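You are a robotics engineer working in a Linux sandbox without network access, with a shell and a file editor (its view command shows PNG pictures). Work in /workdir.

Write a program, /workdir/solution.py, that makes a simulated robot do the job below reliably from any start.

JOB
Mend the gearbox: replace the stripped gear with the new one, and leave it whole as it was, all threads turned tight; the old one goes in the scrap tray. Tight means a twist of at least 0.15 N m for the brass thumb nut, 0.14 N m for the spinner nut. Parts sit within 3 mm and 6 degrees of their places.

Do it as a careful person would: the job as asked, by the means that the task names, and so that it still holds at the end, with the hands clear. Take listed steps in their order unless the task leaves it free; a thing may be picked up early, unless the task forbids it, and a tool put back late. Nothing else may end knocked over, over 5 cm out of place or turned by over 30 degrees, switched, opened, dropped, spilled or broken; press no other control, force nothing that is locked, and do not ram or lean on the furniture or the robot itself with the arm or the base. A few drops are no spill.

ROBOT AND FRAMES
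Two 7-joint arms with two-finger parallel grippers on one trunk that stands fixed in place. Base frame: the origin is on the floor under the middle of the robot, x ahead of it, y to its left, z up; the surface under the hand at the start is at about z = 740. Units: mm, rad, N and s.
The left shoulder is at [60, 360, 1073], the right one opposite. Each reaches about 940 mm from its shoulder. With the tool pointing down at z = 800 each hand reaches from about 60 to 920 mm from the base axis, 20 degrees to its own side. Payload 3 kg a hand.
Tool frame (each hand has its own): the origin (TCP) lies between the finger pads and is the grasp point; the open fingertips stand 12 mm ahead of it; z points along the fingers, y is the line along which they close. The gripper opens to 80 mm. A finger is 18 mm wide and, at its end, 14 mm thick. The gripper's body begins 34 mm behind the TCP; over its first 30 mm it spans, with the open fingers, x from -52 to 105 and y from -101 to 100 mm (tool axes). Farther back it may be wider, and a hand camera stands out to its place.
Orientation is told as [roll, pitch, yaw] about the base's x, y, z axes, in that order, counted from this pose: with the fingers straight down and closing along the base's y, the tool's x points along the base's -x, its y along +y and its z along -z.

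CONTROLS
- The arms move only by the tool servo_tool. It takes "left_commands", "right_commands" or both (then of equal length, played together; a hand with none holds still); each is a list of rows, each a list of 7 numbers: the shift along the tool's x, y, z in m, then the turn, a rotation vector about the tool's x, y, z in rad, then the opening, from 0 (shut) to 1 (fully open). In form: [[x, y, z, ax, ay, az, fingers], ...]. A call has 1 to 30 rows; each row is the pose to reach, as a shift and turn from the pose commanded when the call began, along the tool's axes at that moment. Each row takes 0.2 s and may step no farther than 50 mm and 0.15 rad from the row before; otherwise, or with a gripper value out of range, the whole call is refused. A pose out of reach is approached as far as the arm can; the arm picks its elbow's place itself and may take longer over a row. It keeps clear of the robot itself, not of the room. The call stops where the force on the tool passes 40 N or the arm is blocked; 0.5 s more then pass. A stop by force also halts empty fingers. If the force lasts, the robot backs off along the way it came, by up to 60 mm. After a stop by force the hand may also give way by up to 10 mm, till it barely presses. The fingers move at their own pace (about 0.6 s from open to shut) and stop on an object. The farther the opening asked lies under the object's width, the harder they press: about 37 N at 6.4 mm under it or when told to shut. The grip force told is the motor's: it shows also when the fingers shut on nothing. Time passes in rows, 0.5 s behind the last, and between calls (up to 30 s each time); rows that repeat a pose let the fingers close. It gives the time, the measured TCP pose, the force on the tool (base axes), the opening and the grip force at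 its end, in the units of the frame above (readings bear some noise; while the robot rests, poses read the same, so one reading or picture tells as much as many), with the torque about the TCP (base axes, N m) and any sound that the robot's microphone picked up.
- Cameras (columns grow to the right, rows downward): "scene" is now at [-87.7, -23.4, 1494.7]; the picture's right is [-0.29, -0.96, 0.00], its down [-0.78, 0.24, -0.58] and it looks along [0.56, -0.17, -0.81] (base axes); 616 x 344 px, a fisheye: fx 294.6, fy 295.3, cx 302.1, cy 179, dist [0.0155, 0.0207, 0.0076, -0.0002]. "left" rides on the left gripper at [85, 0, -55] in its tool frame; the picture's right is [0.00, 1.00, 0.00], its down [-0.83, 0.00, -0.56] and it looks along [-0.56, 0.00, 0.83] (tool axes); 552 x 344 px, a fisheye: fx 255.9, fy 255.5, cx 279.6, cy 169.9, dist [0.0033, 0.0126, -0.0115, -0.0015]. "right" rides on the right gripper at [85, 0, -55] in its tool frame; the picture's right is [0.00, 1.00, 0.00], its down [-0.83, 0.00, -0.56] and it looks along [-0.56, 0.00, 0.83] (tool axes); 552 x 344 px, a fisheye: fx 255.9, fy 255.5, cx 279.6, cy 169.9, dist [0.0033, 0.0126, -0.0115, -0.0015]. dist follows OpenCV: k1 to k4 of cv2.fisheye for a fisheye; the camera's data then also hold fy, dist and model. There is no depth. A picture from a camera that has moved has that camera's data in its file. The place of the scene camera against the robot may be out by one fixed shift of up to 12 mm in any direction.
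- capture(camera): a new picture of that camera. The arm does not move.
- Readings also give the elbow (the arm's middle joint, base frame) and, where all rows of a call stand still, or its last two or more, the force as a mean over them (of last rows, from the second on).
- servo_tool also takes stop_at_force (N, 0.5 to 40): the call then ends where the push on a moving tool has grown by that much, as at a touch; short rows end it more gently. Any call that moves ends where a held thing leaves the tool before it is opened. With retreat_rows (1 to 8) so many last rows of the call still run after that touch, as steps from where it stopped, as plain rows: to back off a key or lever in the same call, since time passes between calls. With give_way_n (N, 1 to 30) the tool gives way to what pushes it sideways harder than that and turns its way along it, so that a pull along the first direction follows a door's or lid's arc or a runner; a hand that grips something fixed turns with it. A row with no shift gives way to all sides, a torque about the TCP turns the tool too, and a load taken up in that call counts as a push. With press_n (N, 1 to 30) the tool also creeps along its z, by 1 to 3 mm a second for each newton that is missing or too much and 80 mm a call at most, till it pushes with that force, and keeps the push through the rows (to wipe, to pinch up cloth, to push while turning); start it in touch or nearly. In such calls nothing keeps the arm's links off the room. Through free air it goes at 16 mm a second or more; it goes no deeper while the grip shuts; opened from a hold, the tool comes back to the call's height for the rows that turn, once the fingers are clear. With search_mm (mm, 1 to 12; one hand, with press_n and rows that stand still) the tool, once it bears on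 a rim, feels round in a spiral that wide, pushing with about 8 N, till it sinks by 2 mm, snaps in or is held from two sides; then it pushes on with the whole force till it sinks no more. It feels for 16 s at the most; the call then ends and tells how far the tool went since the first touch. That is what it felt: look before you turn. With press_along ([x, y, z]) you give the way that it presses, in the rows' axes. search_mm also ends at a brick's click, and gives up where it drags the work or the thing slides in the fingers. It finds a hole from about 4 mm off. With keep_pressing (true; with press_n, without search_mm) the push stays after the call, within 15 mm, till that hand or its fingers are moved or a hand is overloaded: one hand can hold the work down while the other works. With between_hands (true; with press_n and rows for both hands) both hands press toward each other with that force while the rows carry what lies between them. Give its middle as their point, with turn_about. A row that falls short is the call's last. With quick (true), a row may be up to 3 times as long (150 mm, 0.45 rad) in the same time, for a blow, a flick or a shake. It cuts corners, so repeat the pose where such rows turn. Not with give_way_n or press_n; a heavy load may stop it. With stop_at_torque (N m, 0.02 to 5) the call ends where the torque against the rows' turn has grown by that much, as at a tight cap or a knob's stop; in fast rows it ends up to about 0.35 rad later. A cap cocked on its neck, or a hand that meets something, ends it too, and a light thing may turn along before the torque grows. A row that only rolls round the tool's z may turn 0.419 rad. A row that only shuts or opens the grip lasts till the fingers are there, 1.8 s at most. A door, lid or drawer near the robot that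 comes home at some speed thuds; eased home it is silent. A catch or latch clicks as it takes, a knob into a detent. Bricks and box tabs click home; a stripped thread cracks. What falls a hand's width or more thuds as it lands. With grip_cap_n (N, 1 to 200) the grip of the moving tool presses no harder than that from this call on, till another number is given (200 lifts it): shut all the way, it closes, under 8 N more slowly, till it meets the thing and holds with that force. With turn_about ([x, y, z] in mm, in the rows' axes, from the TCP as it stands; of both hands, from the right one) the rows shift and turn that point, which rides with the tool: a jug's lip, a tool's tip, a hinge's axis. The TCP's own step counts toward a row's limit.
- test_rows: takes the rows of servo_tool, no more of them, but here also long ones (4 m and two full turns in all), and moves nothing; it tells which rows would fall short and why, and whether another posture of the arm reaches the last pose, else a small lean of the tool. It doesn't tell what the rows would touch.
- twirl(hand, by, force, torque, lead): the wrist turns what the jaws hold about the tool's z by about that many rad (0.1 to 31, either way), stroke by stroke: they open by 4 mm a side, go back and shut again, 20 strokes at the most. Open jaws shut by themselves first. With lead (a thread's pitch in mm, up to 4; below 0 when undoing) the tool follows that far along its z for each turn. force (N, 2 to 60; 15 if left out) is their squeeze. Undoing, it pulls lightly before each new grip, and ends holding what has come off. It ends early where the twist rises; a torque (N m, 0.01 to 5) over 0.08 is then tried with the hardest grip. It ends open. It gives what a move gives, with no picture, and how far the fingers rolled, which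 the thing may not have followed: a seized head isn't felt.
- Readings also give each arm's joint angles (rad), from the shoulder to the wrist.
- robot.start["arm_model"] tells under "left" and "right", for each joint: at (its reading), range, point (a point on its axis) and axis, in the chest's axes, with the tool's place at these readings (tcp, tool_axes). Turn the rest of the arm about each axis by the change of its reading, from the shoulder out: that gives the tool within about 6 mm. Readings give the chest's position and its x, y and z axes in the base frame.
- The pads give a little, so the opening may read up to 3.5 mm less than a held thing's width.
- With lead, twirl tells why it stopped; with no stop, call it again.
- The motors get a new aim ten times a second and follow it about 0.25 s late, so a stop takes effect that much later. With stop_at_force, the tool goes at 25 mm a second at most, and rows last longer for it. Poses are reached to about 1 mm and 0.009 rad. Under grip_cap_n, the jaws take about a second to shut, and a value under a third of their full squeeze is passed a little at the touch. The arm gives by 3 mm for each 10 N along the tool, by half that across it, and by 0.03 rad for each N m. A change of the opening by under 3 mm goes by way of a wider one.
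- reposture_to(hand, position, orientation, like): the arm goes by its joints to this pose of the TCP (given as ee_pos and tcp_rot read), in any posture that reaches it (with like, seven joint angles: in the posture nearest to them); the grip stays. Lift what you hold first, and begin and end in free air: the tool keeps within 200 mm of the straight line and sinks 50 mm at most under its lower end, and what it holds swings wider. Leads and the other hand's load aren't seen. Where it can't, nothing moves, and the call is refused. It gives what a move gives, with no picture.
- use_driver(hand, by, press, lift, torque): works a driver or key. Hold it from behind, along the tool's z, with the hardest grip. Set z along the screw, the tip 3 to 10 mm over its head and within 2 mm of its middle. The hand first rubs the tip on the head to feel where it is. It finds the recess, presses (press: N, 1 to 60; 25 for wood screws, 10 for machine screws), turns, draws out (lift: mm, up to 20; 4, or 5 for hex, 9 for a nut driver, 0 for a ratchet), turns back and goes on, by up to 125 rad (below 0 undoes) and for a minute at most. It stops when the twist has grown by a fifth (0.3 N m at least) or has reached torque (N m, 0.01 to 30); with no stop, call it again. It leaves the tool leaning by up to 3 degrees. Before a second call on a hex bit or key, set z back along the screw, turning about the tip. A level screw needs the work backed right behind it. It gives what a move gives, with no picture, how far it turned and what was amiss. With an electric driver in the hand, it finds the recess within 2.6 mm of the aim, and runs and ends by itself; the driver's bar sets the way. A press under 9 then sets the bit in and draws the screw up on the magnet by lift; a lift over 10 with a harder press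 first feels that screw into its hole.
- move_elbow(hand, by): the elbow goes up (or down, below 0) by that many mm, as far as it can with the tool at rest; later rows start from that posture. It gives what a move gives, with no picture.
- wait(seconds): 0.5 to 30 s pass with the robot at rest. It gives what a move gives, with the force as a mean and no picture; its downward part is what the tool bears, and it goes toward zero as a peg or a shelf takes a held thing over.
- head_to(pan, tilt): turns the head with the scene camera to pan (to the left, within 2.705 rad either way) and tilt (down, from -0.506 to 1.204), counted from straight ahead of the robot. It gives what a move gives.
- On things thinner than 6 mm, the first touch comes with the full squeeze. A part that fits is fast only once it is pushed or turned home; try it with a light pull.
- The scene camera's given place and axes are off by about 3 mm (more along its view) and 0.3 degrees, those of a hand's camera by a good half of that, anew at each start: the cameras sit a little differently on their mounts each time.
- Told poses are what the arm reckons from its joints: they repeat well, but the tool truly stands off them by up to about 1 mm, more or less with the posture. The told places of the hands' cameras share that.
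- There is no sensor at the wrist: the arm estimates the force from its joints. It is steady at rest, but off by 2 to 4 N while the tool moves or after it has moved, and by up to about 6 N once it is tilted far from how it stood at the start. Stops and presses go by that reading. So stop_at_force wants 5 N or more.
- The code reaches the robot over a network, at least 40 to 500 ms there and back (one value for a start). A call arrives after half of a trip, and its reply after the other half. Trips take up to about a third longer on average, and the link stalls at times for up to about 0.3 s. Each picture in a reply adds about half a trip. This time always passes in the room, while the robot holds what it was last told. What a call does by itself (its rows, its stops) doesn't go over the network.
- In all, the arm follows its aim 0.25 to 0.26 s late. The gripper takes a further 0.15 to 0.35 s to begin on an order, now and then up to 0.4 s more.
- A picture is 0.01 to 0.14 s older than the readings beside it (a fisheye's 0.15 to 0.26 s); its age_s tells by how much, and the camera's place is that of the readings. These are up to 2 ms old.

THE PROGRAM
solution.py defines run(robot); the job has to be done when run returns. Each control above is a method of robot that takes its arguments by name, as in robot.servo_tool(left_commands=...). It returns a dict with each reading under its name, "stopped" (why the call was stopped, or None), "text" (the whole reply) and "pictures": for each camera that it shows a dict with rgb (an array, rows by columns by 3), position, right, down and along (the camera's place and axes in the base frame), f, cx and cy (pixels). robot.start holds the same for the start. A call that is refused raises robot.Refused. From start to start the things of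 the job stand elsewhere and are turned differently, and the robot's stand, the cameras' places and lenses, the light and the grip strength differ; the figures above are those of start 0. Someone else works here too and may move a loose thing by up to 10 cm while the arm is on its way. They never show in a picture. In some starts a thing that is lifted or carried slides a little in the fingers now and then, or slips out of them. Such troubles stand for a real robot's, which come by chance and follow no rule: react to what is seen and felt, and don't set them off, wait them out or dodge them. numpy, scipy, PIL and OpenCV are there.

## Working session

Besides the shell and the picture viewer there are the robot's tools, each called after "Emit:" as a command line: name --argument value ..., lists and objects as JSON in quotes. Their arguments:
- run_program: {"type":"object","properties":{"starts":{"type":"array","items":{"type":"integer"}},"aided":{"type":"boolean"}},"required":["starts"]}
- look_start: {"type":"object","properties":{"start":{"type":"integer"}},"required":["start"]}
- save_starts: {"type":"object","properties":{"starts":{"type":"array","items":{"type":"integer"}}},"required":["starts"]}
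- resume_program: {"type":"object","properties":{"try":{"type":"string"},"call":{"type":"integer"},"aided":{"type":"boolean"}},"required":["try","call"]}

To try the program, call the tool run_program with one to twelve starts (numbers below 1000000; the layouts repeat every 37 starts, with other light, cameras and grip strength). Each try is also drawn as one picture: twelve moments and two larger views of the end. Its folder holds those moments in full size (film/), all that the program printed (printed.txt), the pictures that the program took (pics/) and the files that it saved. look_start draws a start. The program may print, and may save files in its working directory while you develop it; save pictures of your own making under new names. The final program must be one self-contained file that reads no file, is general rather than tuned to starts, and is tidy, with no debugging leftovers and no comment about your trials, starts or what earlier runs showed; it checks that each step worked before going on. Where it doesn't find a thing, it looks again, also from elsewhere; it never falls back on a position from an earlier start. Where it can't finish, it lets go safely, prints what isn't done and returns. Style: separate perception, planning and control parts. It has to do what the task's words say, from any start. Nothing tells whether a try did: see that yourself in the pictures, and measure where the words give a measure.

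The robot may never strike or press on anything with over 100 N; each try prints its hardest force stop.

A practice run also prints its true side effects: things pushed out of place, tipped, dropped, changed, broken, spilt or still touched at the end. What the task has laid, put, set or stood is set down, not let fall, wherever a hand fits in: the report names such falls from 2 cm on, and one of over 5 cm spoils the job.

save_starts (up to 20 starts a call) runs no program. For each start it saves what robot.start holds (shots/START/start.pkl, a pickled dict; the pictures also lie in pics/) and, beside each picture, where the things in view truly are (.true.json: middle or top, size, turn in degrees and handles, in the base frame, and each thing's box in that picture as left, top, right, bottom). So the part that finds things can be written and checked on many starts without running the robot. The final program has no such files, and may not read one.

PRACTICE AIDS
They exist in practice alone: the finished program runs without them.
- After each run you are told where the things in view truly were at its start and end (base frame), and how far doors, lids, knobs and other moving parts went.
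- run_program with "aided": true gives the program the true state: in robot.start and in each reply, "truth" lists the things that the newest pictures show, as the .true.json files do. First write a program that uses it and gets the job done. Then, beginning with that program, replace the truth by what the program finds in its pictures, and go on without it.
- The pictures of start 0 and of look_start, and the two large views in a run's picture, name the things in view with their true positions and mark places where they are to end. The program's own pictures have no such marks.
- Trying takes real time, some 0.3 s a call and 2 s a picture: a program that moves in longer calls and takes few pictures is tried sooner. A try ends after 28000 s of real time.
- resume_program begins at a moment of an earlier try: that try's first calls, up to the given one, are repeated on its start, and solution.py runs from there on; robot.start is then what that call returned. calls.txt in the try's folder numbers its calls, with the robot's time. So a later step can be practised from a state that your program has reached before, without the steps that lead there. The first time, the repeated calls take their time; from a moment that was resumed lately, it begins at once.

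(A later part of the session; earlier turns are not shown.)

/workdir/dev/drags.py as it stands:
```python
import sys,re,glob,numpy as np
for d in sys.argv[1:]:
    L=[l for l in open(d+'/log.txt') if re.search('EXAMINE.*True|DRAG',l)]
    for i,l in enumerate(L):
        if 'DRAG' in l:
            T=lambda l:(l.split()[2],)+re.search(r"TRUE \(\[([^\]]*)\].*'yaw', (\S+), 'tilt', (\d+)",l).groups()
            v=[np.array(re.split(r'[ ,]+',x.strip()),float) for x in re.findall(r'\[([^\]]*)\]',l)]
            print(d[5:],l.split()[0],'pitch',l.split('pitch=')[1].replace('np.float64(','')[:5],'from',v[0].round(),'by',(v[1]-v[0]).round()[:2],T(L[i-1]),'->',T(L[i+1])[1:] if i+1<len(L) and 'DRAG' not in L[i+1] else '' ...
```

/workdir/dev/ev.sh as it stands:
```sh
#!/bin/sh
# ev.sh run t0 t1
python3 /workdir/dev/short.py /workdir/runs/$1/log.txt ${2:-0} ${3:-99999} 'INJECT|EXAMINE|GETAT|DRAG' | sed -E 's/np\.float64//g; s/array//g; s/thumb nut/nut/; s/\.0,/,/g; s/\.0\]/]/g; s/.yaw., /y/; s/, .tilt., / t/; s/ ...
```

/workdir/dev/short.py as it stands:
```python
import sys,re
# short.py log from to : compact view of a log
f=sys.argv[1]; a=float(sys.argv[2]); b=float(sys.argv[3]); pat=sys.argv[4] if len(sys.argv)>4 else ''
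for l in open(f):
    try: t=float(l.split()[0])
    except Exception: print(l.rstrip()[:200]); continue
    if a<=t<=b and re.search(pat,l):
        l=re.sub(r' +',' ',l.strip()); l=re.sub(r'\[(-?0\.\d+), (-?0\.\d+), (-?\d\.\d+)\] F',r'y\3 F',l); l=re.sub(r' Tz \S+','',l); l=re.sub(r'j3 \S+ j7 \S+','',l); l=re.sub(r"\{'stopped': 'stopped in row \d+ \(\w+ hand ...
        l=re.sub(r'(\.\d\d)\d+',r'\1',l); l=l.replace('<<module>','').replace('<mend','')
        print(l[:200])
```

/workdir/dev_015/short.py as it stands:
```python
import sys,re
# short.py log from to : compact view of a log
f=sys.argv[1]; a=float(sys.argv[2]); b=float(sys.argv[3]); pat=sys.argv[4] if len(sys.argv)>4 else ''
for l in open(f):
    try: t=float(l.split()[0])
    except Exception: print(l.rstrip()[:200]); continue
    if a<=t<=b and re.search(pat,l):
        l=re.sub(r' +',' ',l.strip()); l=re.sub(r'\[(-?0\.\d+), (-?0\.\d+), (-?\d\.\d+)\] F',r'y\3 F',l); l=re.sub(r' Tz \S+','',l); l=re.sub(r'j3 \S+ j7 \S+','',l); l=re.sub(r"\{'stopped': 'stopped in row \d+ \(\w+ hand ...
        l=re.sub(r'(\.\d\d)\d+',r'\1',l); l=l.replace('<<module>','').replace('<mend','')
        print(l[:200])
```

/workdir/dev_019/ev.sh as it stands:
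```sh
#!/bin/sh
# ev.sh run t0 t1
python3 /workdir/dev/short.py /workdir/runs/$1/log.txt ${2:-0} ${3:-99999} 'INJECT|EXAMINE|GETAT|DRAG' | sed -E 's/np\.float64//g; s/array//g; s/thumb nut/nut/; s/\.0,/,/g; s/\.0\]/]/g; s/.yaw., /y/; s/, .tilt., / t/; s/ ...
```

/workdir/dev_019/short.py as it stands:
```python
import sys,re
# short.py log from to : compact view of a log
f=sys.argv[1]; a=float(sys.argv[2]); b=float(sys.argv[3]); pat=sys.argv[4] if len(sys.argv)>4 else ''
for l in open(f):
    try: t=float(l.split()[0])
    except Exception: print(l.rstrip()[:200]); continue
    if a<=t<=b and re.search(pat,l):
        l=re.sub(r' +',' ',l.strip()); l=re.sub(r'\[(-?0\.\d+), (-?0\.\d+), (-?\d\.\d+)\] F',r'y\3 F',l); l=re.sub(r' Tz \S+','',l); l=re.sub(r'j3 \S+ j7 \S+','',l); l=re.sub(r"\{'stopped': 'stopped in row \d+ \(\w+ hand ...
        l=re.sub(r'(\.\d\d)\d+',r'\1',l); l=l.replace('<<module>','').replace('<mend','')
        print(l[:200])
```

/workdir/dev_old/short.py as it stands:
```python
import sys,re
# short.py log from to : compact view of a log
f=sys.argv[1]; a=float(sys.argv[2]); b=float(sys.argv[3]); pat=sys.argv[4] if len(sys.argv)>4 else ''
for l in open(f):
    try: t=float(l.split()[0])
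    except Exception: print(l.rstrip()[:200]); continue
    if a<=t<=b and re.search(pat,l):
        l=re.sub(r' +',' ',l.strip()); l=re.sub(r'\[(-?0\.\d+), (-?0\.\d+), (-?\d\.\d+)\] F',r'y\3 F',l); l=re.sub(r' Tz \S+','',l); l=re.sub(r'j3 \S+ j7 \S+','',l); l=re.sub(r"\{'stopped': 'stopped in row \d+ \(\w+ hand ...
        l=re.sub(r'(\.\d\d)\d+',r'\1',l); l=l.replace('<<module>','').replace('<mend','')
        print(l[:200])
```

View /workdir/v/a.png

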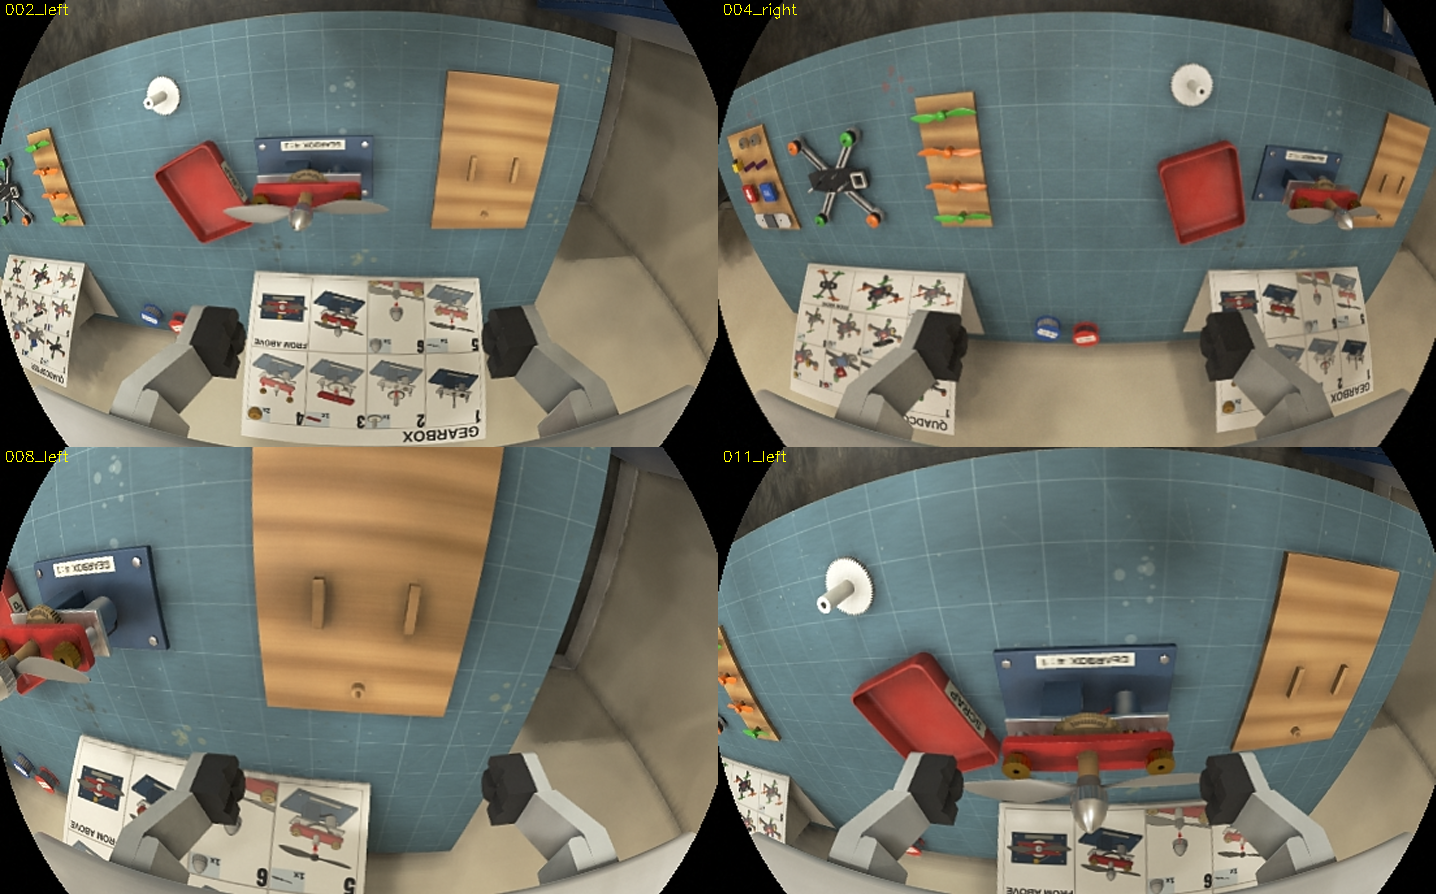

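```bash
cd /workdir && python3 dev/short.py runs/022_start5/log.txt 176 200 | cut -c1-200; echo; python3 dev/short.py runs/022_start13/log.txt 225 266 | cut -c1-200; echo;  python3 dev/short.py runs/022_start2/log.txt 700 745 | cut -c1-200
```

```text
177.2 #78 travel<pick_up<take l [673.2 100.1 858.7] y0.11 F [-0.5, 0.3, 1.0] w 79.9 g0 
177.2 #79 capture left look<look<pick_up<take
179.3 #80 pick_up<take<strip l [652.5 98.6 858.2] y0.10 F [-1.1, 0.7, 0.6] w 31.8 g0 
180.8 #81 pick_up<take<strip l [651.6 99.2 783.7] y0.10 F [-0.7, -0.9, 0.1] w 31.8 g0 
182.6 #82 feel_down<pick_up<take l [652.5 98.6 761.9] y0.11 F [-1.1, 1.3, -0.4] w 31.8 g0 
183.7 #83 feel_down<pick_up<take l [652.6 98.7 760.6] y0.11 F [-2.0, 1.4, 2.4] w 31.8 g0 
184.6 #84 feel_down<pick_up<take l [652.6 98.7 760.7] y0.11 F [-1.4, 1.2, 0.2] w 31.8 g0 
185.4 #85 pick_up<take<strip l [652.5 98.5 761.5] y0.11 F [-1.4, 0.8, -0.7] w 31.8 g0 
186.7 #86 grip<pick_up<take l [652.5 98.5 761.6] y0.11 F [-1.1, 0.5, -0.3] w 15.5 g40  {propelle [ 1.5 0.5 -16.6] y-106 t1} {'heard': 'thud'}
186.7 INJECT propeller [640.48 -75.99 810.6 ] ['carry']
191.8 #87 carry<hover<set_down l [ 645.3 -105. 810.8] y-0.78 F [-1.8, 1.7, 0.0] w 22.6 g0 
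193.2 #88 carry<hover<set_down l [ 645.3 -105. 810.7] y-0.78 F [-2.0, 1.5, 0.1] w 0.0 g30 
194.8 #89 check_load<carry<hover l [ 645.3 -105. 810.7] y-0.78 F [-1.7, 1.4, 0.0] w 0.0 g31 
196.2 #90 release<check_load<carry l [ 645.3 -105. 810.7] y-0.78 F [-1.4, 1.4, 0.1] w 31.8 g0 
196.2 MISHAP the propeller slipped out of the fingers
197.7 #91 travel<locate<get_at l [ 645.2 -104.3 927.4] y-0.78 F [-2.2, 0.3, -1.0] w 31.8 g0 
199.3 #92 travel<locate<get_at l [ 645.4 -105.6 927.8] y-2.35 F [-1.7, 0.0, 0.5] w 79.9 g0 
199.3 #93 capture left look<look<locate<get_at

229.8 #99 travel<free_place<take l [629.9 164.7 928.3] y-0.32 F [0.1, -0.1, -1.2] w 79.9 g0 
229.8 #100 capture left look<free_place<take<strip
231.6 #101 travel<pick_up<take l [712.5 102.5 928.2] y0.02 F [-0.3, -0.2, -0.5] w 79.9 g0 
233.0 #102 travel<pick_up<take l [712.6 102.2 858.4] y0.01 F [0.1, 0.2, 0.5] w 79.9 g0 
233.0 #103 capture left look<look<pick_up<take
235.3 #104 pick_up<take<strip l [692.8 101.7 858.2] y0.00 F [-1.7, -1.1, -0.2] w 31.4 g0 
236.8 #105 pick_up<take<strip l [692. 101.2 784.5] y0.01 F [-0.9, 0.4, 0.6] w 31.4 g0 
238.7 #106 feel_down<pick_up<take l [692.5 101.8 761.2] y0.01 F [-1.0, -0.8, -1.2] w 31.4 g0 
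239.8 #107 feel_down<pick_up<take l [693. 101.4 760.4] y0.01 F [-1.6, -0.1, 3.5] w 31.4 g0 
240.7 #108 feel_down<pick_up<take l [693. 101.4 760.6] y0.01 F [-1.1, -0.6, 0.7] w 31.4 g0 
241.6 #109 pick_up<take<strip l [693. 101.4 760.6] y0.01 F [-0.8, -0.8, 0.4] w 31.4 g0 
242.8 #110 grip<pick_up<take l [692.8 101.4 761. ] y0.01 F [-1.1, -0.2, 0.5] w 15.5 g42  {propelle [ 2.2 -0.4 -16. ] y-111 t0} {'heard': 'thud'}
242.8 INJECT propeller [692.66 101.4 815. ] ['carry']
244.9 #111 carry<hover<set_down l [652.6 121.4 815.2] y-0.00 F [-0.5, -0.2, -0.1] w 22.6 g0 
246.4 #112 carry<hover<set_down l [652.8 120.4 814.9] y0.0 F [-0.6, 0.3, 0.1] w 0.0 g32 
248.1 #113 check_load<carry<hover l [652.8 120.4 814.9] y0.0 F [-0.8, 0.3, 0.2] w 0.0 g32 
249.4 #114 release<check_load<carry l [652.8 120.4 814.9] y0.0 F [-0.7, 0.3, 0.2] w 31.8 g0 
249.4 MISHAP the propeller slipped out of the fingers
250.8 #115 travel<close_on<detach l [652.8 121. 928.2] y-0.00 F [0.2, 0.3, -1.0] w 31.8 g0 
254.1 #116 travel<close_on<detach l [800.9 100.6 928. ] y-1.57 F [-1.9, -0.2, -0.6] w 31.8 g0 
255.5 #117 travel<close_on<detach l [800. 99.8 894.4] y-1.57 F [-1.1, -1.3, -0.2] w 31.8 g0 
257.4 #118 feel_down<close_on<detach l [800. 100.3 869.7] y-1.56 F [-0.7, -0.6, 0.3] w 31.8 g0 
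258.5 #119 feel_down<close_on<detach l [800.6 100.4 867.8] y-1.56 F [-1.0, 0.1, 0.7] w 31.8 g0 
259.8 #120 grip<close_on<detach l [800.4 100.1 867.8] y-1.56 F [-1.3, -0.4, -0.9] w 5.5 g41  {gear gua [ -0.4 -0.1 -41.8] y-90 t0} {stripped [ -0.4 -0.1 -36.8] y-90 t0}
261.1 #121 grip<close_on<detach l [800.4 100.1 867.8] y-1.56 F [-1.2, -0.8, -0.9] w 5.5 g41  {gear gua [ -0.4 -0.1 -41.8] y-90 t0} {stripped [ -0.4 -0.1 -36.8] y-90 t0}
262.3 #122 release<grip<close_on l [800.5 100.1 867.8] y-1.56 F [-1.4, -0.8, -1.5] w 31.8 g0 
262.3 MISHAP the fingers did not close on the propeller
263.6 #123 travel<locate<get_at l [800.3 100. 927.9] y-1.57 F [-1.0, 0.2, -1.3] w 31.8 g0 
265.3 #124 travel<locate<get_at l [652.1 120.3 927.8] y-1.56 F [0.3, -0.6, -0.2] w 79.5 g0 
265.3 #125 capture left look<look<locate<get_at

703.0 #335 travel<examine<track_down l [683.9 334.4 927.3] y-3.05 F [-0.3, 1.6, 0.1] w 80.2 g0 
704.2 #336 travel<examine<track_down l [684.4 335. 877.4] y-3.05 F [-0.5, 1.2, 0.6] w 80.2 g0 
704.2 #337 capture left look<look<examine<track_down
704.2 EXAMINE propeller [620.5 329.28 747. ] True [620.5 326.78 740. ] yaw -91 lean 0 TRUE ([620.0, 327.0, 745.0], 'yaw', -91.0, 'tilt', 0)
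704.2 GETAT propeller [620.5 326.78 740. ] lean 0 side 1 pitch 0 turn 90
706.2 #338 travel<free_place<take l [683.3 335.4 928. ] y-3.05 F [-0.3, 0.3, -1.3] w 80.2 g0 
711.5 #339 travel<free_place<take l [569.7 329.7 928. ] y-0.05 F [-0.2, 1.0, -1.0] w 80.2 g0 
711.5 #340 capture left look<free_place<take<fit
714.1 #341 travel<free_place<take l [599.2 74.5 927.1] y-0.48 F [-0.4, 1.3, -0.4] w 80.2 g0 
714.1 #342 capture left look<free_place<take<fit
716.7 #343 travel<pick_up<take l [640.8 326.4 927.3] y-0.01 F [0.2, 0.4, -0.3] w 80.2 g0 
718.1 #344 travel<pick_up<take l [640. 326.4 858.5] y-0.02 F [-0.2, 1.8, -0.1] w 80.2 g0 
718.1 #345 capture left look<look<pick_up<take
720.4 #346 pick_up<take<fit l [620. 325.8 857.8] y-0.02 F [0.2, 0.8, -1.2] w 32.3 g0 
721.8 #347 pick_up<take<fit l [620.2 325.6 784.3] y-0.02 F [-1.0, 2.1, -0.4] w 32.3 g0 
723.7 #348 feel_down<pick_up<take l [620.2 325.7 761.1] y-0.02 F [0.6, 0.0, 0.0] w 32.3 g0 
724.7 #349 feel_down<pick_up<take l [620.9 326. 760.3] y-0.02 F [-1.2, 1.4, 3.8] w 32.3 g0 
725.6 #350 feel_down<pick_up<take l [620.9 326. 760.5] y-0.02 F [-0.5, 1.1, -0.1] w 32.3 g0 
726.4 #351 pick_up<take<fit l [620.9 326. 760.5] y-0.02 F [-0.2, 0.7, -0.4] w 32.3 g0 
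727.7 #352 grip<pick_up<take l [620.7 326. 760.8] y-0.02 F [0.3, 0.4, -0.8] w 15.6 g31  {propelle [ 2.3 0. -15.8] y-113 t1}
731.2 #353 carry<hover<set_down l [601.3 75.4 808.8] y0.0 F [-1.5, 0.5, -0.7] w 15.6 g31  {propelle [ 1.7 0.6 -15.8] y-112 t1} {'heard': 'thud, thud'}
733.6 #354 feel_down<lower<set_down l [600.4 74.7 773.2] y0.0 F [-1.2, 2.9, -0.3] w 15.6 g31  {propelle [ 1.6 0.3 -15.2] y-112 t1}
735.8 #355 feel_down<lower<set_down l [600.2 74.6 760.4] y0.0 F [-1.5, 1.1, 0.4] w 15.6 g31  {propelle [ 1.8 0.4 -15.4] y-112 t0} STOP the force on the tool changed 
736.6 #356 feel_down<lower<set_down l [600.5 74.4 760.4] y0.0 F [-1.2, 1.8, 3.7] w 15.6 g31  {propelle [ 2.5 0.6 -15.4] y-112 t0}
737.5 #357 feel_down<lower<set_down l [600.4 74.4 760.4] y0.0 F [-0.6, 0.9, 0.7] w 15.6 g31  {propelle [ 1.6 0.6 -15.4] y-112 t0}
738.8 #358 release<lower<set_down l [600.4 74.4 760.6] y0.0 F [-0.8, 0.4, 0.2] w 31.5 g0 
740.6 #359 travel<locate<get_at l [600.2 74.8 928. ] y0.0 F [-0.4, 1.7, -0.5] w 31.5 g0 
742.3 #360 travel<locate<get_at l [600.5 74.7 927.6] y-1.57 F [-0.5, 1.6, 0.4] w 79.8 g0 
742.3 #361 capture left look<look<locate<get_at
742.3 GETAT propeller [601.21 74.12 740. ] lean 0 side 1 pitch 0 turn 0
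744.3 #362 travel<pick_up<take l [594.5 55.4 928.8] y-1.92 F [-0.9, 1.7, -0.3] w 79.8 g0 
```

```bash
cd /workdir && sh dev/ev.sh 022_start3 | head -20; python3 dev/short.py runs/022_start3/log.txt 480 530 | grep -v -E 'travel|capture' | cut -c1-200; echo ======; sh dev/ev.sh 022_start10 | tail -42
```

```text
352.1 EXAMINE second nut [609.6 98.2 747. ] True [612.0 96.4 740. ] yaw 27 lean 0 TRUE ([611, 97, 747], y72 t0)
352.1 GETAT second nut [612.0 96.4 740. ] lean 0 side 1 pitch 0 turn 0
391.7 INJECT guard [659.3 182.7 827.5 ] ['carry']
421.2 EXAMINE guard [672.7 230.3 747. ] True [674.4 228.5 748. ] yaw -79 lean 0 TRUE ([674, 230, 753], y-79 t1)
440.8 DRAG Pose(pos=([674.4, 228.5, 768. ]), yaw=0, pitch=(0.0), roll=0.0) [674.4 268.5 775. ]
464.5 EXAMINE guard [675.4 261.0 747. ] True [677.1 259.3 740. ] yaw -82 lean 0 TRUE ([676, 259, 751], y-79 t6)
485.5 DRAG Pose(pos=([684.8, 203.4, 761.3]), yaw=-1.5, pitch=(-0.1), roll=0.0) [713.1 231.7 776.3]
509.7 EXAMINE guard [702.9 289.1 747. ] True [702.9 283.9 755. ] yaw -80 lean 0 TRUE ([703, 285, 752], y-80 t6)
509.7 GETAT guard [702.9 283.9 755. ] lean 0 side 1 pitch 0 turn 0
550.5 EXAMINE guard [702.5 287.5 747. ] True [702.5 284.1 755. ] yaw -83 lean 0 TRUE ([703, 285, 752], y-80 t6)
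550.5 GETAT guard [702.5 284.1 755. ] lean 0 side 1 pitch 0 turn 0
591.1 EXAMINE guard [703.0 288.3 747. ] True [703.0 284.8 755. ] yaw -83 lean 0 TRUE ([703, 285, 752], y-80 t6)
591.1 GETAT guard [703.0 284.8 755. ] lean 0 side 1 pitch 0 turn 0
631.8 EXAMINE guard [702.5 288.2 747. ] True [702.5 284.7 755. ] yaw -83 lean 0 TRUE ([703, 285, 752], y-80 t6)
631.8 GETAT guard [702.5 284.7 755. ] lean 0 side 1 pitch 0 turn 0
672.0 EXAMINE guard [703.0 287.8 747. ] True [703.0 284.3 755. ] yaw -80 lean 0 TRUE ([703, 285, 752], y-80 t6)
672.0 GETAT guard [703.0 284.3 755. ] lean 0 side 1 pitch 0 turn 0
712.9 EXAMINE guard [702.8 288.5 747. ] True [702.8 285.0 755. ] yaw -80 lean 0 TRUE ([703, 285, 752], y-80 t6)
712.9 GETAT guard [702.8 285.0 755. ] lean 0 side 1 pitch 0 turn 0
752.9 EXAMINE guard [702.6 288.3 747. ] True [702.6 284.8 755. ] yaw -83 lean 0 TRUE ([703, 285, 752], y-80 t6)
484.7 #206 drag<get_at<take l [713.6 229.7 763.9] y-1.57 F [-2.2, -1.4, 7.8] w 5.0 g0  {'stops so far': '1, the hardest at 40 N'}
485.5 #207 drag<get_at<take l [713.5 231.8 768.6] y-1.57 F [-1.3, 1.1, -1.8] w 5.0 g0  {'stops so far': '1, the hardest at 40 N'}
485.5 DRAG Pose(pos=array([684.89, 203.45, 761.38]), yaw=-1.57, pitch=np.float64(-0.17), roll=0.0) [713.17 231.74 776.38]
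509.7 EXAMINE guard [702.91 289.11 747. ] True [702.91 283.94 755. ] yaw -80 lean 0 TRUE ([703.0, 285.0, 752.0], 'yaw', -80.0, 'tilt', 6)
509.7 GETAT guard [702.91 283.94 755. ] lean 0 side 1 pitch 0 turn 0
519.1 #227 pick_up<take<strip l [711.1 241.6 864.8] y-1.39 F [-1.3, 0.0, -1.5] w 50.2 g0  {'stops so far': '1, the hardest at 40 N'}
520.5 #228 pick_up<take<strip l [711.1 241.2 797.1] y-1.4 F [-0.3, -0.1, -1.1] w 50.2 g0  {'stops so far': '1, the hardest at 40 N'}
522.5 #229 feel_down<pick_up<take l [711.6 241.7 768.6] y-1.38 F [-0.2, 0.2, -1.3] w 50.2 g0  {'stops so far': '1, the hardest at 40 N'}
523.6 #230 feel_down<pick_up<take l [711.5 241.6 765.4] y-1.38 F [-0.8, 0.1, -0.5] w 50.2 g0  {'stops so far': '1, the hardest at 40 N'}
525.4 #231 grip<pick_up<take l [711.5 241.7 765.4] y-1.38 F [-1.1, -0.1, -0.2] w 0.0 g22  {'stops so far': '1, the hardest at 40 N'}
526.6 #232 grip<pick_up<take l [711.4 241.7 765.4] y-1.38 F [-1.1, -0.2, -0.4] w 0.0 g21  {'stops so far': '1, the hardest at 40 N'}
528.0 #233 release<grip<pick_up l [711.4 241.7 765.4] y-1.38 F [-1.2, 0.1, -0.6] w 50.2 g0  {'stops so far': '1, the hardest at 40 N'}
528.0 MISHAP the fingers did not close on the guard
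======
383.8 INJECT guard [693.1 395.9 801. ] ['carry']
414.4 EXAMINE guard [700.5 444.4 747. ] True [702.2 444.4 755. ] yaw -96 lean 0 TRUE ([702, 443, 756], y-96 t7)
414.4 GETAT guard [702.2 444.4 755. ] lean 0 side 1 pitch 0 turn 0
429.3 INJECT guard [722.4 446.2 801. ] ['carry']
458.4 EXAMINE guard [717.7 486.9 747. ] True [719.5 486.9 749. ] yaw -91 lean 0 TRUE ([719, 488, 759], y-90 t20)
475.8 DRAG Pose(pos=([722.3, 487.7, 770.8]), yaw=-2.8, pitch=(-0.2), roll=0.0) [694.0 516.0 780.8]
502.2 EXAMINE guard [695.7 511.2 747. ] True [695.7 495.7 755. ] yaw -92 lean 0 TRUE ([696, 511, 753], y-93 t0)
502.2 GETAT guard [695.7 495.7 755. ] lean 0 side 1 pitch 0 turn 0
545.9 EXAMINE guard [691.7 510.0 747. ] True [691.7 496.3 755. ] yaw -99 lean 0 TRUE ([691, 510, 753], y-102 t0)
545.9 GETAT guard [691.7 496.3 755. ] lean 0 side 1 pitch 0 turn 0
586.1 EXAMINE guard [691.7 511.5 747. ] True [691.7 496.1 755. ] yaw -101 lean 0 TRUE ([691, 510, 753], y-102 t0)
586.1 GETAT guard [691.7 496.1 755. ] lean 0 side 1 pitch 0 turn 180
636.9 EXAMINE guard [691.5 511.0 747. ] True [691.5 495.5 755. ] yaw -99 lean 0 TRUE ([691, 510, 753], y-102 t0)
636.9 GETAT guard [691.5 495.5 755. ] lean 0 side 1 pitch 0 turn 0
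675.3 EXAMINE guard [692.1 512.0 747. ] True [692.1 494.8 755. ] yaw -98 lean 0 TRUE ([692, 511, 753], y-102 t0)
675.3 GETAT guard [692.1 494.8 755. ] lean 0 side 1 pitch 0 turn 0
714.5 EXAMINE guard [692.5 510.7 747. ] True [692.5 495.2 755. ] yaw -98 lean 0 TRUE ([692, 510, 753], y-102 t0)
714.5 GETAT guard [692.5 495.2 755. ] lean 0 side 1 pitch 0 turn 0
752.4 EXAMINE guard [693.1 510.0 747. ] True [693.1 496.2 755. ] yaw -101 lean 0 TRUE ([693, 510, 753], y-102 t0)
752.4 GETAT guard [693.1 496.2 755. ] lean 0 side 1 pitch 0 turn 0
792.7 EXAMINE guard [693.0 510. 747. ] True [693.0 496.2 755. ] yaw -101 lean 0 TRUE ([693, 510, 753], y-102 t0)
792.7 GETAT guard [693.0 496.2 755. ] lean 0 side 1 pitch 0 turn 0
832.0 EXAMINE guard [693.3 510.4 747. ] True [691.6 494.9 755. ] yaw -101 lean 0 TRUE ([693, 510, 753], y-102 t0)
832.0 GETAT guard [691.6 494.9 755. ] lean 0 side 1 pitch 0 turn 180
882.2 EXAMINE guard [693.8 510.9 747. ] True [692.1 495.4 755. ] yaw -101 lean 0 TRUE ([693, 510, 753], y-102 t0)
882.2 GETAT guard [692.1 495.4 755. ] lean 0 side 1 pitch 0 turn 180
932.7 EXAMINE guard [707.3 504.9 747. ] True [707.3 504.9 749. ] yaw -89 lean 0 TRUE ([707, 505, 753], y-89 t0)
957.7 DRAG Pose(pos=([707.3, 502.9 , 770.3]), yaw=1.5, pitch=(-0.1), roll=0.0) [667.3 502.9 780.3]
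986.4 EXAMINE guard [668.3 504.4 747. ] True [670.1 502.6 749. ] yaw -88 lean 0 TRUE ([668, 504, 753], y-89 t0)
1008.6 DRAG Pose(pos=([668.0, 502.6, 770.3]), yaw=0, pitch=(-0.1), roll=0.0) [668.0 462.6 780.3]
1035.8 EXAMINE guard [668.7 464.1 747. ] True [667.0 464.1 749. ] yaw -90 lean 0 TRUE ([669, 464, 753], y-90 t0)
1056.7 DRAG Pose(pos=([667.0, 464.1, 769. ]), yaw=0.5, pitch=(0.0), roll=0.0) [667.0 504.1 779. ]
1080.5 EXAMINE guard [669.1 502.1 747. ] True [669.1 500.3 749. ] yaw -90 lean 0 TRUE ([669, 501, 753], y-90 t0)
1102.6 DRAG Pose(pos=([667.1, 500.3, 770.3]), yaw=-1.1e-16, pitch=(-0.1), roll=0.0) [667.1 460.3 776.3]
1130.3 EXAMINE guard [669.8 460.3 747. ] True [666.3 460.3 749. ] yaw -88 lean 0 TRUE ([670, 460, 753], y-90 t0)
1151.9 DRAG Pose(pos=([666.3, 460.3, 769. ]), yaw=0.5, pitch=(0.0), roll=0.0) [666.3 500.3 779. ]
1176.1 EXAMINE guard [670.0 500.8 747. ] True [670.0 499.1 749. ] yaw -91 lean 0 TRUE ([671, 499, 753], y-91 t0)
1198.0 DRAG Pose(pos=([670.0, 499.1, 769. ]), yaw=0.7, pitch=(0.0), roll=0.0) [670.0 459.1 775. ]
1222.3 EXAMINE guard [670.6 460.1 747. ] True [667.1 460.1 749. ] yaw -88 lean 0 TRUE ([671, 460, 753], y-91 t0)
1243.0 DRAG Pose(pos=([667.1, 460.1, 769. ]), yaw=1.1e-16, pitch=(0.0), roll=0.0) [667.1 420.1 775. ]
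1266.5 EXAMINE guard [671.3 424.5 747. ] True [669.6 417.7 740. ] yaw -88 lean 0 TRUE ([671, 420, 750], y-90 t5)
1266.5 GETAT guard [669.6 417.7 740. ] lean 0 side 1 pitch 0 turn 0
```

```bash
cd /workdir && python3 dev/drags.py runs/022_start* 2>&1 | cut -c1-170; echo; for s in runs/022_start*; do grep -h GETAT $s/log.txt | grep -v -E 'turn (0|180)$' | sed "s|^|${s#runs/022_} |"; done; echo; sh dev/ev.sh 022_start0; sh dev/ev.sh 022_start8 | tail -12
```

```text
022_start0 182.7 pitch 0.0), from [645. 102. 762.] by [ 0. 40.] ('propeller', '645.0, 103.0, 745.0', '-83.0', '0') -> ('649.0, 170.0, 745.0', '-77.0', '0')
022_start10 475.8 pitch -0.24 from [722. 488. 771.] by [-28.  28.] ('guard', '719.0, 488.0, 759.0', '-90.0', '20') -> ('696.0, 511.0, 753.0', '-93.0', '0')
022_start10 957.7 pitch -0.17 from [707. 503. 770.] by [-40.   0.] ('guard', '707.0, 505.0, 753.0', '-89.0', '0') -> ('668.0, 504.0, 753.0', '-89.0', '0')
022_start10 1008.6 pitch -0.17 from [668. 503. 770.] by [  0. -40.] ('guard', '668.0, 504.0, 753.0', '-89.0', '0') -> ('669.0, 464.0, 753.0', '-90.0', '0')
022_start10 1056.7 pitch 0.0), from [667. 464. 769.] by [ 0. 40.] ('guard', '669.0, 464.0, 753.0', '-90.0', '0') -> ('669.0, 501.0, 753.0', '-90.0', '0')
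022_start10 1102.6 pitch -0.17 from [667. 500. 770.] by [  0. -40.] ('guard', '669.0, 501.0, 753.0', '-90.0', '0') -> ('670.0, 460.0, 753.0', '-90.0', '0')
022_start10 1151.9 pitch 0.0), from [666. 460. 769.] by [ 0. 40.] ('guard', '670.0, 460.0, 753.0', '-90.0', '0') -> ('671.0, 499.0, 753.0', '-91.0', '0')
022_start10 1198.0 pitch 0.0), from [670. 499. 769.] by [  0. -40.] ('guard', '671.0, 499.0, 753.0', '-91.0', '0') -> ('671.0, 460.0, 753.0', '-91.0', '0')
022_start10 1243.0 pitch 0.0), from [667. 460. 769.] by [  0. -40.] ('guard', '671.0, 460.0, 753.0', '-91.0', '0') -> ('671.0, 420.0, 750.0', '-90.0', '5')
022_start12 832.3 pitch 0.0), from [718. 243. 760.] by [-50. -50.] ('guard', '716.0, 240.0, 750.0', '-91.0', '5') -> ('671.0, 192.0, 744.0', '-91.0', '0')
022_start12 881.9 pitch 0.0), from [671. 192. 760.] by [-40.   0.] ('guard', '671.0, 192.0, 744.0', '-91.0', '0') -> ('633.0, 192.0, 744.0', '-91.0', '0')
022_start12 1026.7 pitch 0.0), from [670. 142. 760.] by [-40.   0.] ('guard', '669.0, 142.0, 744.0', '-94.0', '0') -> ('630.0, 141.0, 744.0', '-94.0', '0')
022_start13 192.9 pitch -0.17 from [719. 100. 763.] by [-40.   0.] ('propeller', '721.0, 101.0, 745.0', '-90.0', '0') -> ('692.0, 101.0, 745.0', '-90.0', '0')
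022_start17 440.1 pitch 0.0), from [678. 227. 760.] by [-40.   0.] ('guard', '678.0, 228.0, 744.0', '-78.0', '0') -> ('639.0, 229.0, 744.0', '-78.0', '0')
022_start17 732.7 pitch 0.0), from [677. 230. 760.] by [-40.   0.] ('guard', '677.0, 230.0, 744.0', '-75.0', '0') -> ('638.0, 230.0, 744.0', '-75.0', '0')
022_start2 417.3 pitch -0.17 from [665. 318. 761.] by [-78.  78.] ('guard', '666.0, 318.0, 747.0', '-79.0', '4') -> ('587.0, 397.0, 747.0', '-76.0', '3')
022_start20 531.6 pitch -0.17 from [669. 218. 761.] by [-70.   0.] ('guard', '672.0, 217.0, 744.0', '-91.0', '0') -> ('603.0, 216.0, 744.0', '-91.0', '0')
022_start20 916.2 pitch 0.0), from [637. 237. 760.] by [-40.   0.] ('guard', '637.0, 236.0, 744.0', '-88.0', '0') -> ('598.0, 236.0, 744.0', '-88.0', '0')
022_start23 615.3 pitch 0.0), from [671. 242. 760.] by [-40.   0.] ('guard', '671.0, 241.0, 744.0', '-94.0', '0') -> ('630.0, 241.0, 744.0', '-94.0', '0')
022_start3 440.8 pitch 0.0), from [674. 229. 768.] by [ 0. 40.] ('guard', '674.0, 230.0, 753.0', '-79.0', '1') -> ('676.0, 259.0, 751.0', '-79.0', '6')
022_start3 485.5 pitch -0.17 from [685. 203. 761.] by [28. 28.] ('guard', '676.0, 259.0, 751.0', '-79.0', '6') -> ('703.0, 285.0, 752.0', '-80.0', '6')
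022_start5 652.0 pitch 0.0), from [646. 205. 760.] by [-40.   0.] ('guard', '647.0, 204.0, 744.0', '-90.0', '0') -> ('607.0, 204.0, 744.0', '-90.0', '0')
022_start5 961.6 pitch 0.0), from [658. 209. 760.] by [-50. -50.] ('guard', '657.0, 209.0, 744.0', '-87.0', '0') -> ('607.0, 160.0, 744.0', '-87.0', '0')

start0   207.4 GETAT propeller [647.89 170.77 740.  ] lean 0  side 1 pitch 0 turn 90
start0   282.2 GETAT propeller [670.93 337.46 749.  ] lean 0  side 1 pitch 0 turn 90
start0   315.2 GETAT propeller [571.39 331.12 740.  ] lean 0  side 1 pitch 0 turn 90
start12   578.3 GETAT propeller [680.84 170.86 740.  ] lean 0  side 1 pitch 0 turn 90
start13   222.4 GETAT propeller [692.66 102.   740.  ] lean 0  side 1 pitch 0 turn 90
start13   287.5 GETAT propeller [696.83 103.   740.  ] lean 0  side 1 pitch 0 turn 90
start17   957.5 GETAT propeller [720.77 404.42 749.  ] lean 0  side 1 pitch 0 turn 90
start2   704.2 GETAT propeller [620.5  326.78 740.  ] lean 0  side 1 pitch 0 turn 90
start2  1014.3 GETAT propeller [614.43 309.17 740.  ] lean 0  side 1 pitch 0 turn 90
start20   740.8 GETAT propeller [659.7  202.88 740.  ] lean 0  side 1 pitch 0 turn 90
start20  1071.1 GETAT propeller [677.8  441.51 749.  ] lean 0  side 1 pitch 0 turn 90
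start23   168.9 GETAT propeller [678.87 264.76 740.  ] lean 0  side 1 pitch 0 turn 90
start23   767.7 GETAT propeller [673.83 239.75 740.  ] lean 0  side 1 pitch 0 turn 90
start23   841.3 GETAT propeller [673.32 240.22 740.  ] lean 0  side 1 pitch 0 turn 90
start5   166.7 GETAT propeller [653.24  98.07 740.  ] lean 0  side 1 pitch 0 turn 90

120.4 INJECT propeller [640.1 98.9 852. ] ['carry']
161.9 EXAMINE propeller [644.8 106.7 747. ] True [644.8 101.7 740. ] yaw -82 lean 0 TRUE ([645, 103, 745], y-83 t0)
182.7 DRAG Pose(pos=([644.8, 101.7, 762. ]), yaw=0, pitch=(0.0), roll=0.0) [644.8 141.7 762. ]
207.4 EXAMINE propeller [647.8 173.2 747. ] True [647.8 170.7 740. ] yaw -76 lean 0 TRUE ([649, 170, 745], y-77 t0)
207.4 GETAT propeller [647.8 170.7 740. ] lean 0 side 1 pitch 0 turn 90
240.7 GETAT propeller [570.9 227.3 740. ] lean 0 side 1 pitch 0 turn 0
251.9 INJECT propeller [673.5 344.7 802. ] ['carry']
282.2 EXAMINE propeller [668.4 339.9 747. ] True [670.9 337.4 749. ] yaw -89 lean 0 TRUE ([669, 340, 754], y-90 t0)
282.2 GETAT propeller [670.9 337.4 749. ] lean 0 side 1 pitch 0 turn 90
315.2 GETAT propeller [571.3 331.1 740. ] lean 0 side 1 pitch 0 turn 90
349.7 GETAT propeller [643.3 239.8 740. ] lean 0 side 1 pitch 0 turn 180
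436.0 GETAT guard [744.7 437.2 755. ] lean 0 side 1 pitch 0 turn 0
474.0 GETAT propeller [686.2 418.2 749. ] lean 0 side 1 pitch 0 turn 0
511.4 INJECT propeller [641.7 257.5 813. ] ['carry']
543.2 EXAMINE propeller [648.7 274.9 747. ] True [648.7 272.4 740. ] yaw -90 lean 0 TRUE ([649, 270, 746], y-91 t10)
543.2 GETAT propeller [648.7 272.4 740. ] lean 0 side 1 pitch 0 turn 0
597.4 GETAT guard [742.4 438.0 757. ] lean 0 side 1 pitch 0 turn 0
613.7 INJECT guard [749.9 106.5 894.0] ['slide_on']
645.8 EXAMINE guard [747.9 162.5 854. ] True [753.1 133.2 837. ] yaw -77 lean 0 TRUE ([749, 150, 844], y-77 t7)
645.8 GETAT guard [753.1 133.2 837. ] lean 0 side 1 pitch 0 turn 0
680.6 EXAMINE guard [747.9 151.5 854. ] True [753.1 132.6 837. ] yaw -75 lean 0 TRUE ([749, 150, 844], y-76 t10)
680.6 GETAT guard [753.1 132.6 837. ] lean 0 side 1 pitch 0 turn 0
715.0 EXAMINE guard [748.4 151.8 811. ] True [757.0 132.9 816. ] yaw -61 lean 0 TRUE ([749, 150, 818], y-59 t1)
```

```bash
cd /workdir && cat dev/evalex.py; ls -d runs/* | sed 's/_start.*//' | uniq -c; cat runs/022_start25/pics/011_left.json | head -c 600
```

```text
# evalex.py runs... : redo every logged EXAMINE offline and compare with the truth
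import sys,re; sys.path.insert(0,'/workdir/dev')
from triples import *
KEY={'first':NUTS[0],'second':NUTS[1],'spinner':SPINNER,'new':NEW_GEAR,'stripped':OLD_GEAR,'guard':GUARD,'propeller':PROPELLER}
TN={'new gear':NEW_GEAR,'gear guard':GUARD,'slow flyer propeller':PROPELLER,'brass thumb nut':NUTS[0],'spinner nut':SPINNER,'stripped gear':OLD_GEAR,'scrap tray':TRAY,'drive parts board':BOARD}
LEAN=lambda t:np.degrees(t.kind.lean)+180*t.kind.upside_down+90*(not t.kind.turns)
def world(d):
    M=[json.loads(l) for l in open(d+'/meta.jsonl')]
    g=next(t for m in M for t in m.get('truth',[]) if t['name']=='gear guard')
    stand=Thing(STAND,at(g['centre'],TABLE),QUARTER+wrap(np.radians(g['yaw'])-QUARTER,np.pi))
    return M,stand
def things_at(M,time):
    seen={}
    for m in M:
        if m['time']>time: break
        T=[t for t in m.get('truth',[]) if t['name'] in TN and 'centre' in t]
        for n in {t['name'] for t in T}:
            L=[t for t in T if t['name']==n]
            if n!='brass thumb nut' or len(L)==2 or n not in seen: seen[n]=L
            else:
                old=sorted(seen[n],key=lambda t:distance(t['centre'],L[0]['centre']))[1:]; seen[n]=L+old
    return [t for L in seen.values() for t in L]
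def as_thing(t):
    k=TN[t['name']]; return Thing(k,np.array(t['centre'],float)-UP*(k.height/2),np.radians(t['yaw']+90*(k is BOARD)))
def centre(th):
    A=np.vstack(th.kind.part.pieces); A=np.c_[A,np.ones(len(A))]; return np.array([0,0,th.kind.part.height/2,1])@np.linalg.lstsq(A,np.vstack(th.pieces),rcond=None)[0]
def cases(d):
    M,stand=world(d)
    E=[l for l in open(d+'/log.txt') if ' EXAMINE ' in l]
    for i,(l,(tr,cam,pts)) in enumerate(zip(E,triples(d))):
        part=KEY[l.split()[2]]; g=np.array(re.search(r'\[([^\]]*)\]',l).group(1).split(),float)
        T=things_at(M,tr[2][1]['time']); name=[n for n,k in TN.items() if k is (NUTS[0] if part in NUTS else part)][0]
        me=min([t for t in T if t['name']==name],key=lambda t:distance(t['centre'],g))
        rest=[stand]+[as_thing(t) for t in T if t is not me]
        yield i,l,part,g,me,rest,tr,cam
if __name__=='__main__':
  for d in sys.argv[1:]:
    for i,l,part,g,me,rest,tr,cam in cases(d):
        real=distance(me['centre'],g)<30
        if part is PROPELLER or part is GUARD: yaw=np.radians(me['yaw']+4)
        else: yaw=0
        guess=Thing(part,g,yaw); terrain=Terrain(rest,BENCH.blank())
        others=[t for t in rest if t.kind.width or t.kind is STAND or (t.kind,part)==(TRAY,GUARD)]
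        V=views(tr,cam); table=(BENCH.points(0)[...,0]>520)&(BENCH.points(0)[...,0]<895)
        for v in V: v.confine(table)
        lk,th=recognise(V,[*terrain.ledges(guess)] or [(guess,table)],others)
        c=centre(th)
        was=re.search(r'\] (True|False)',l).group(1); wl=re.search(r'lean (\d+)',l)
        bad=(real and (lk<FAIR_LIKENESS or distance(c,me['centre'])>5 or abs(LEAN(th)-me['tilt'])>15)) or (not real and lk>=FAIR_LIKENESS)
        print('BAD ' if bad else 'ok  ',d[5:],i,part.name,'real' if real else 'false','was',was,wl and wl.group(1),'| lk %.2f lean %.0f'%(lk,LEAN(th)),c.round(),'z',th.pos[2],'| true',me['centre'],me['tilt'],flush=True)
      1 runs/004
      1 runs/005
      1 runs/006
      1 runs/007
      3 runs/008
      1 runs/009
      1 runs/010
      1 runs/011
      1 runs/012
      6 runs/013
      4 runs/014
     12 runs/015
      1 runs/016
      1 runs/017
     12 runs/018
     12 runs/019
     12 runs/020
      2 runs/021
     12 runs/022
{"position": [544.8, 149.6, 1003.7], "right": [0.0333, 0.9994, 0.0042], "down": [0.8242, -0.0298, 0.5654], "along": [0.5652, -0.0153, -0.8247], "f": 255.9, "cx": 279.6, "cy": 169.9, "fy": 255.5, "dist": [0.0033, 0.0126, -0.0115, -0.0015], "model": "fisheye", "age_s": 0.238}
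```

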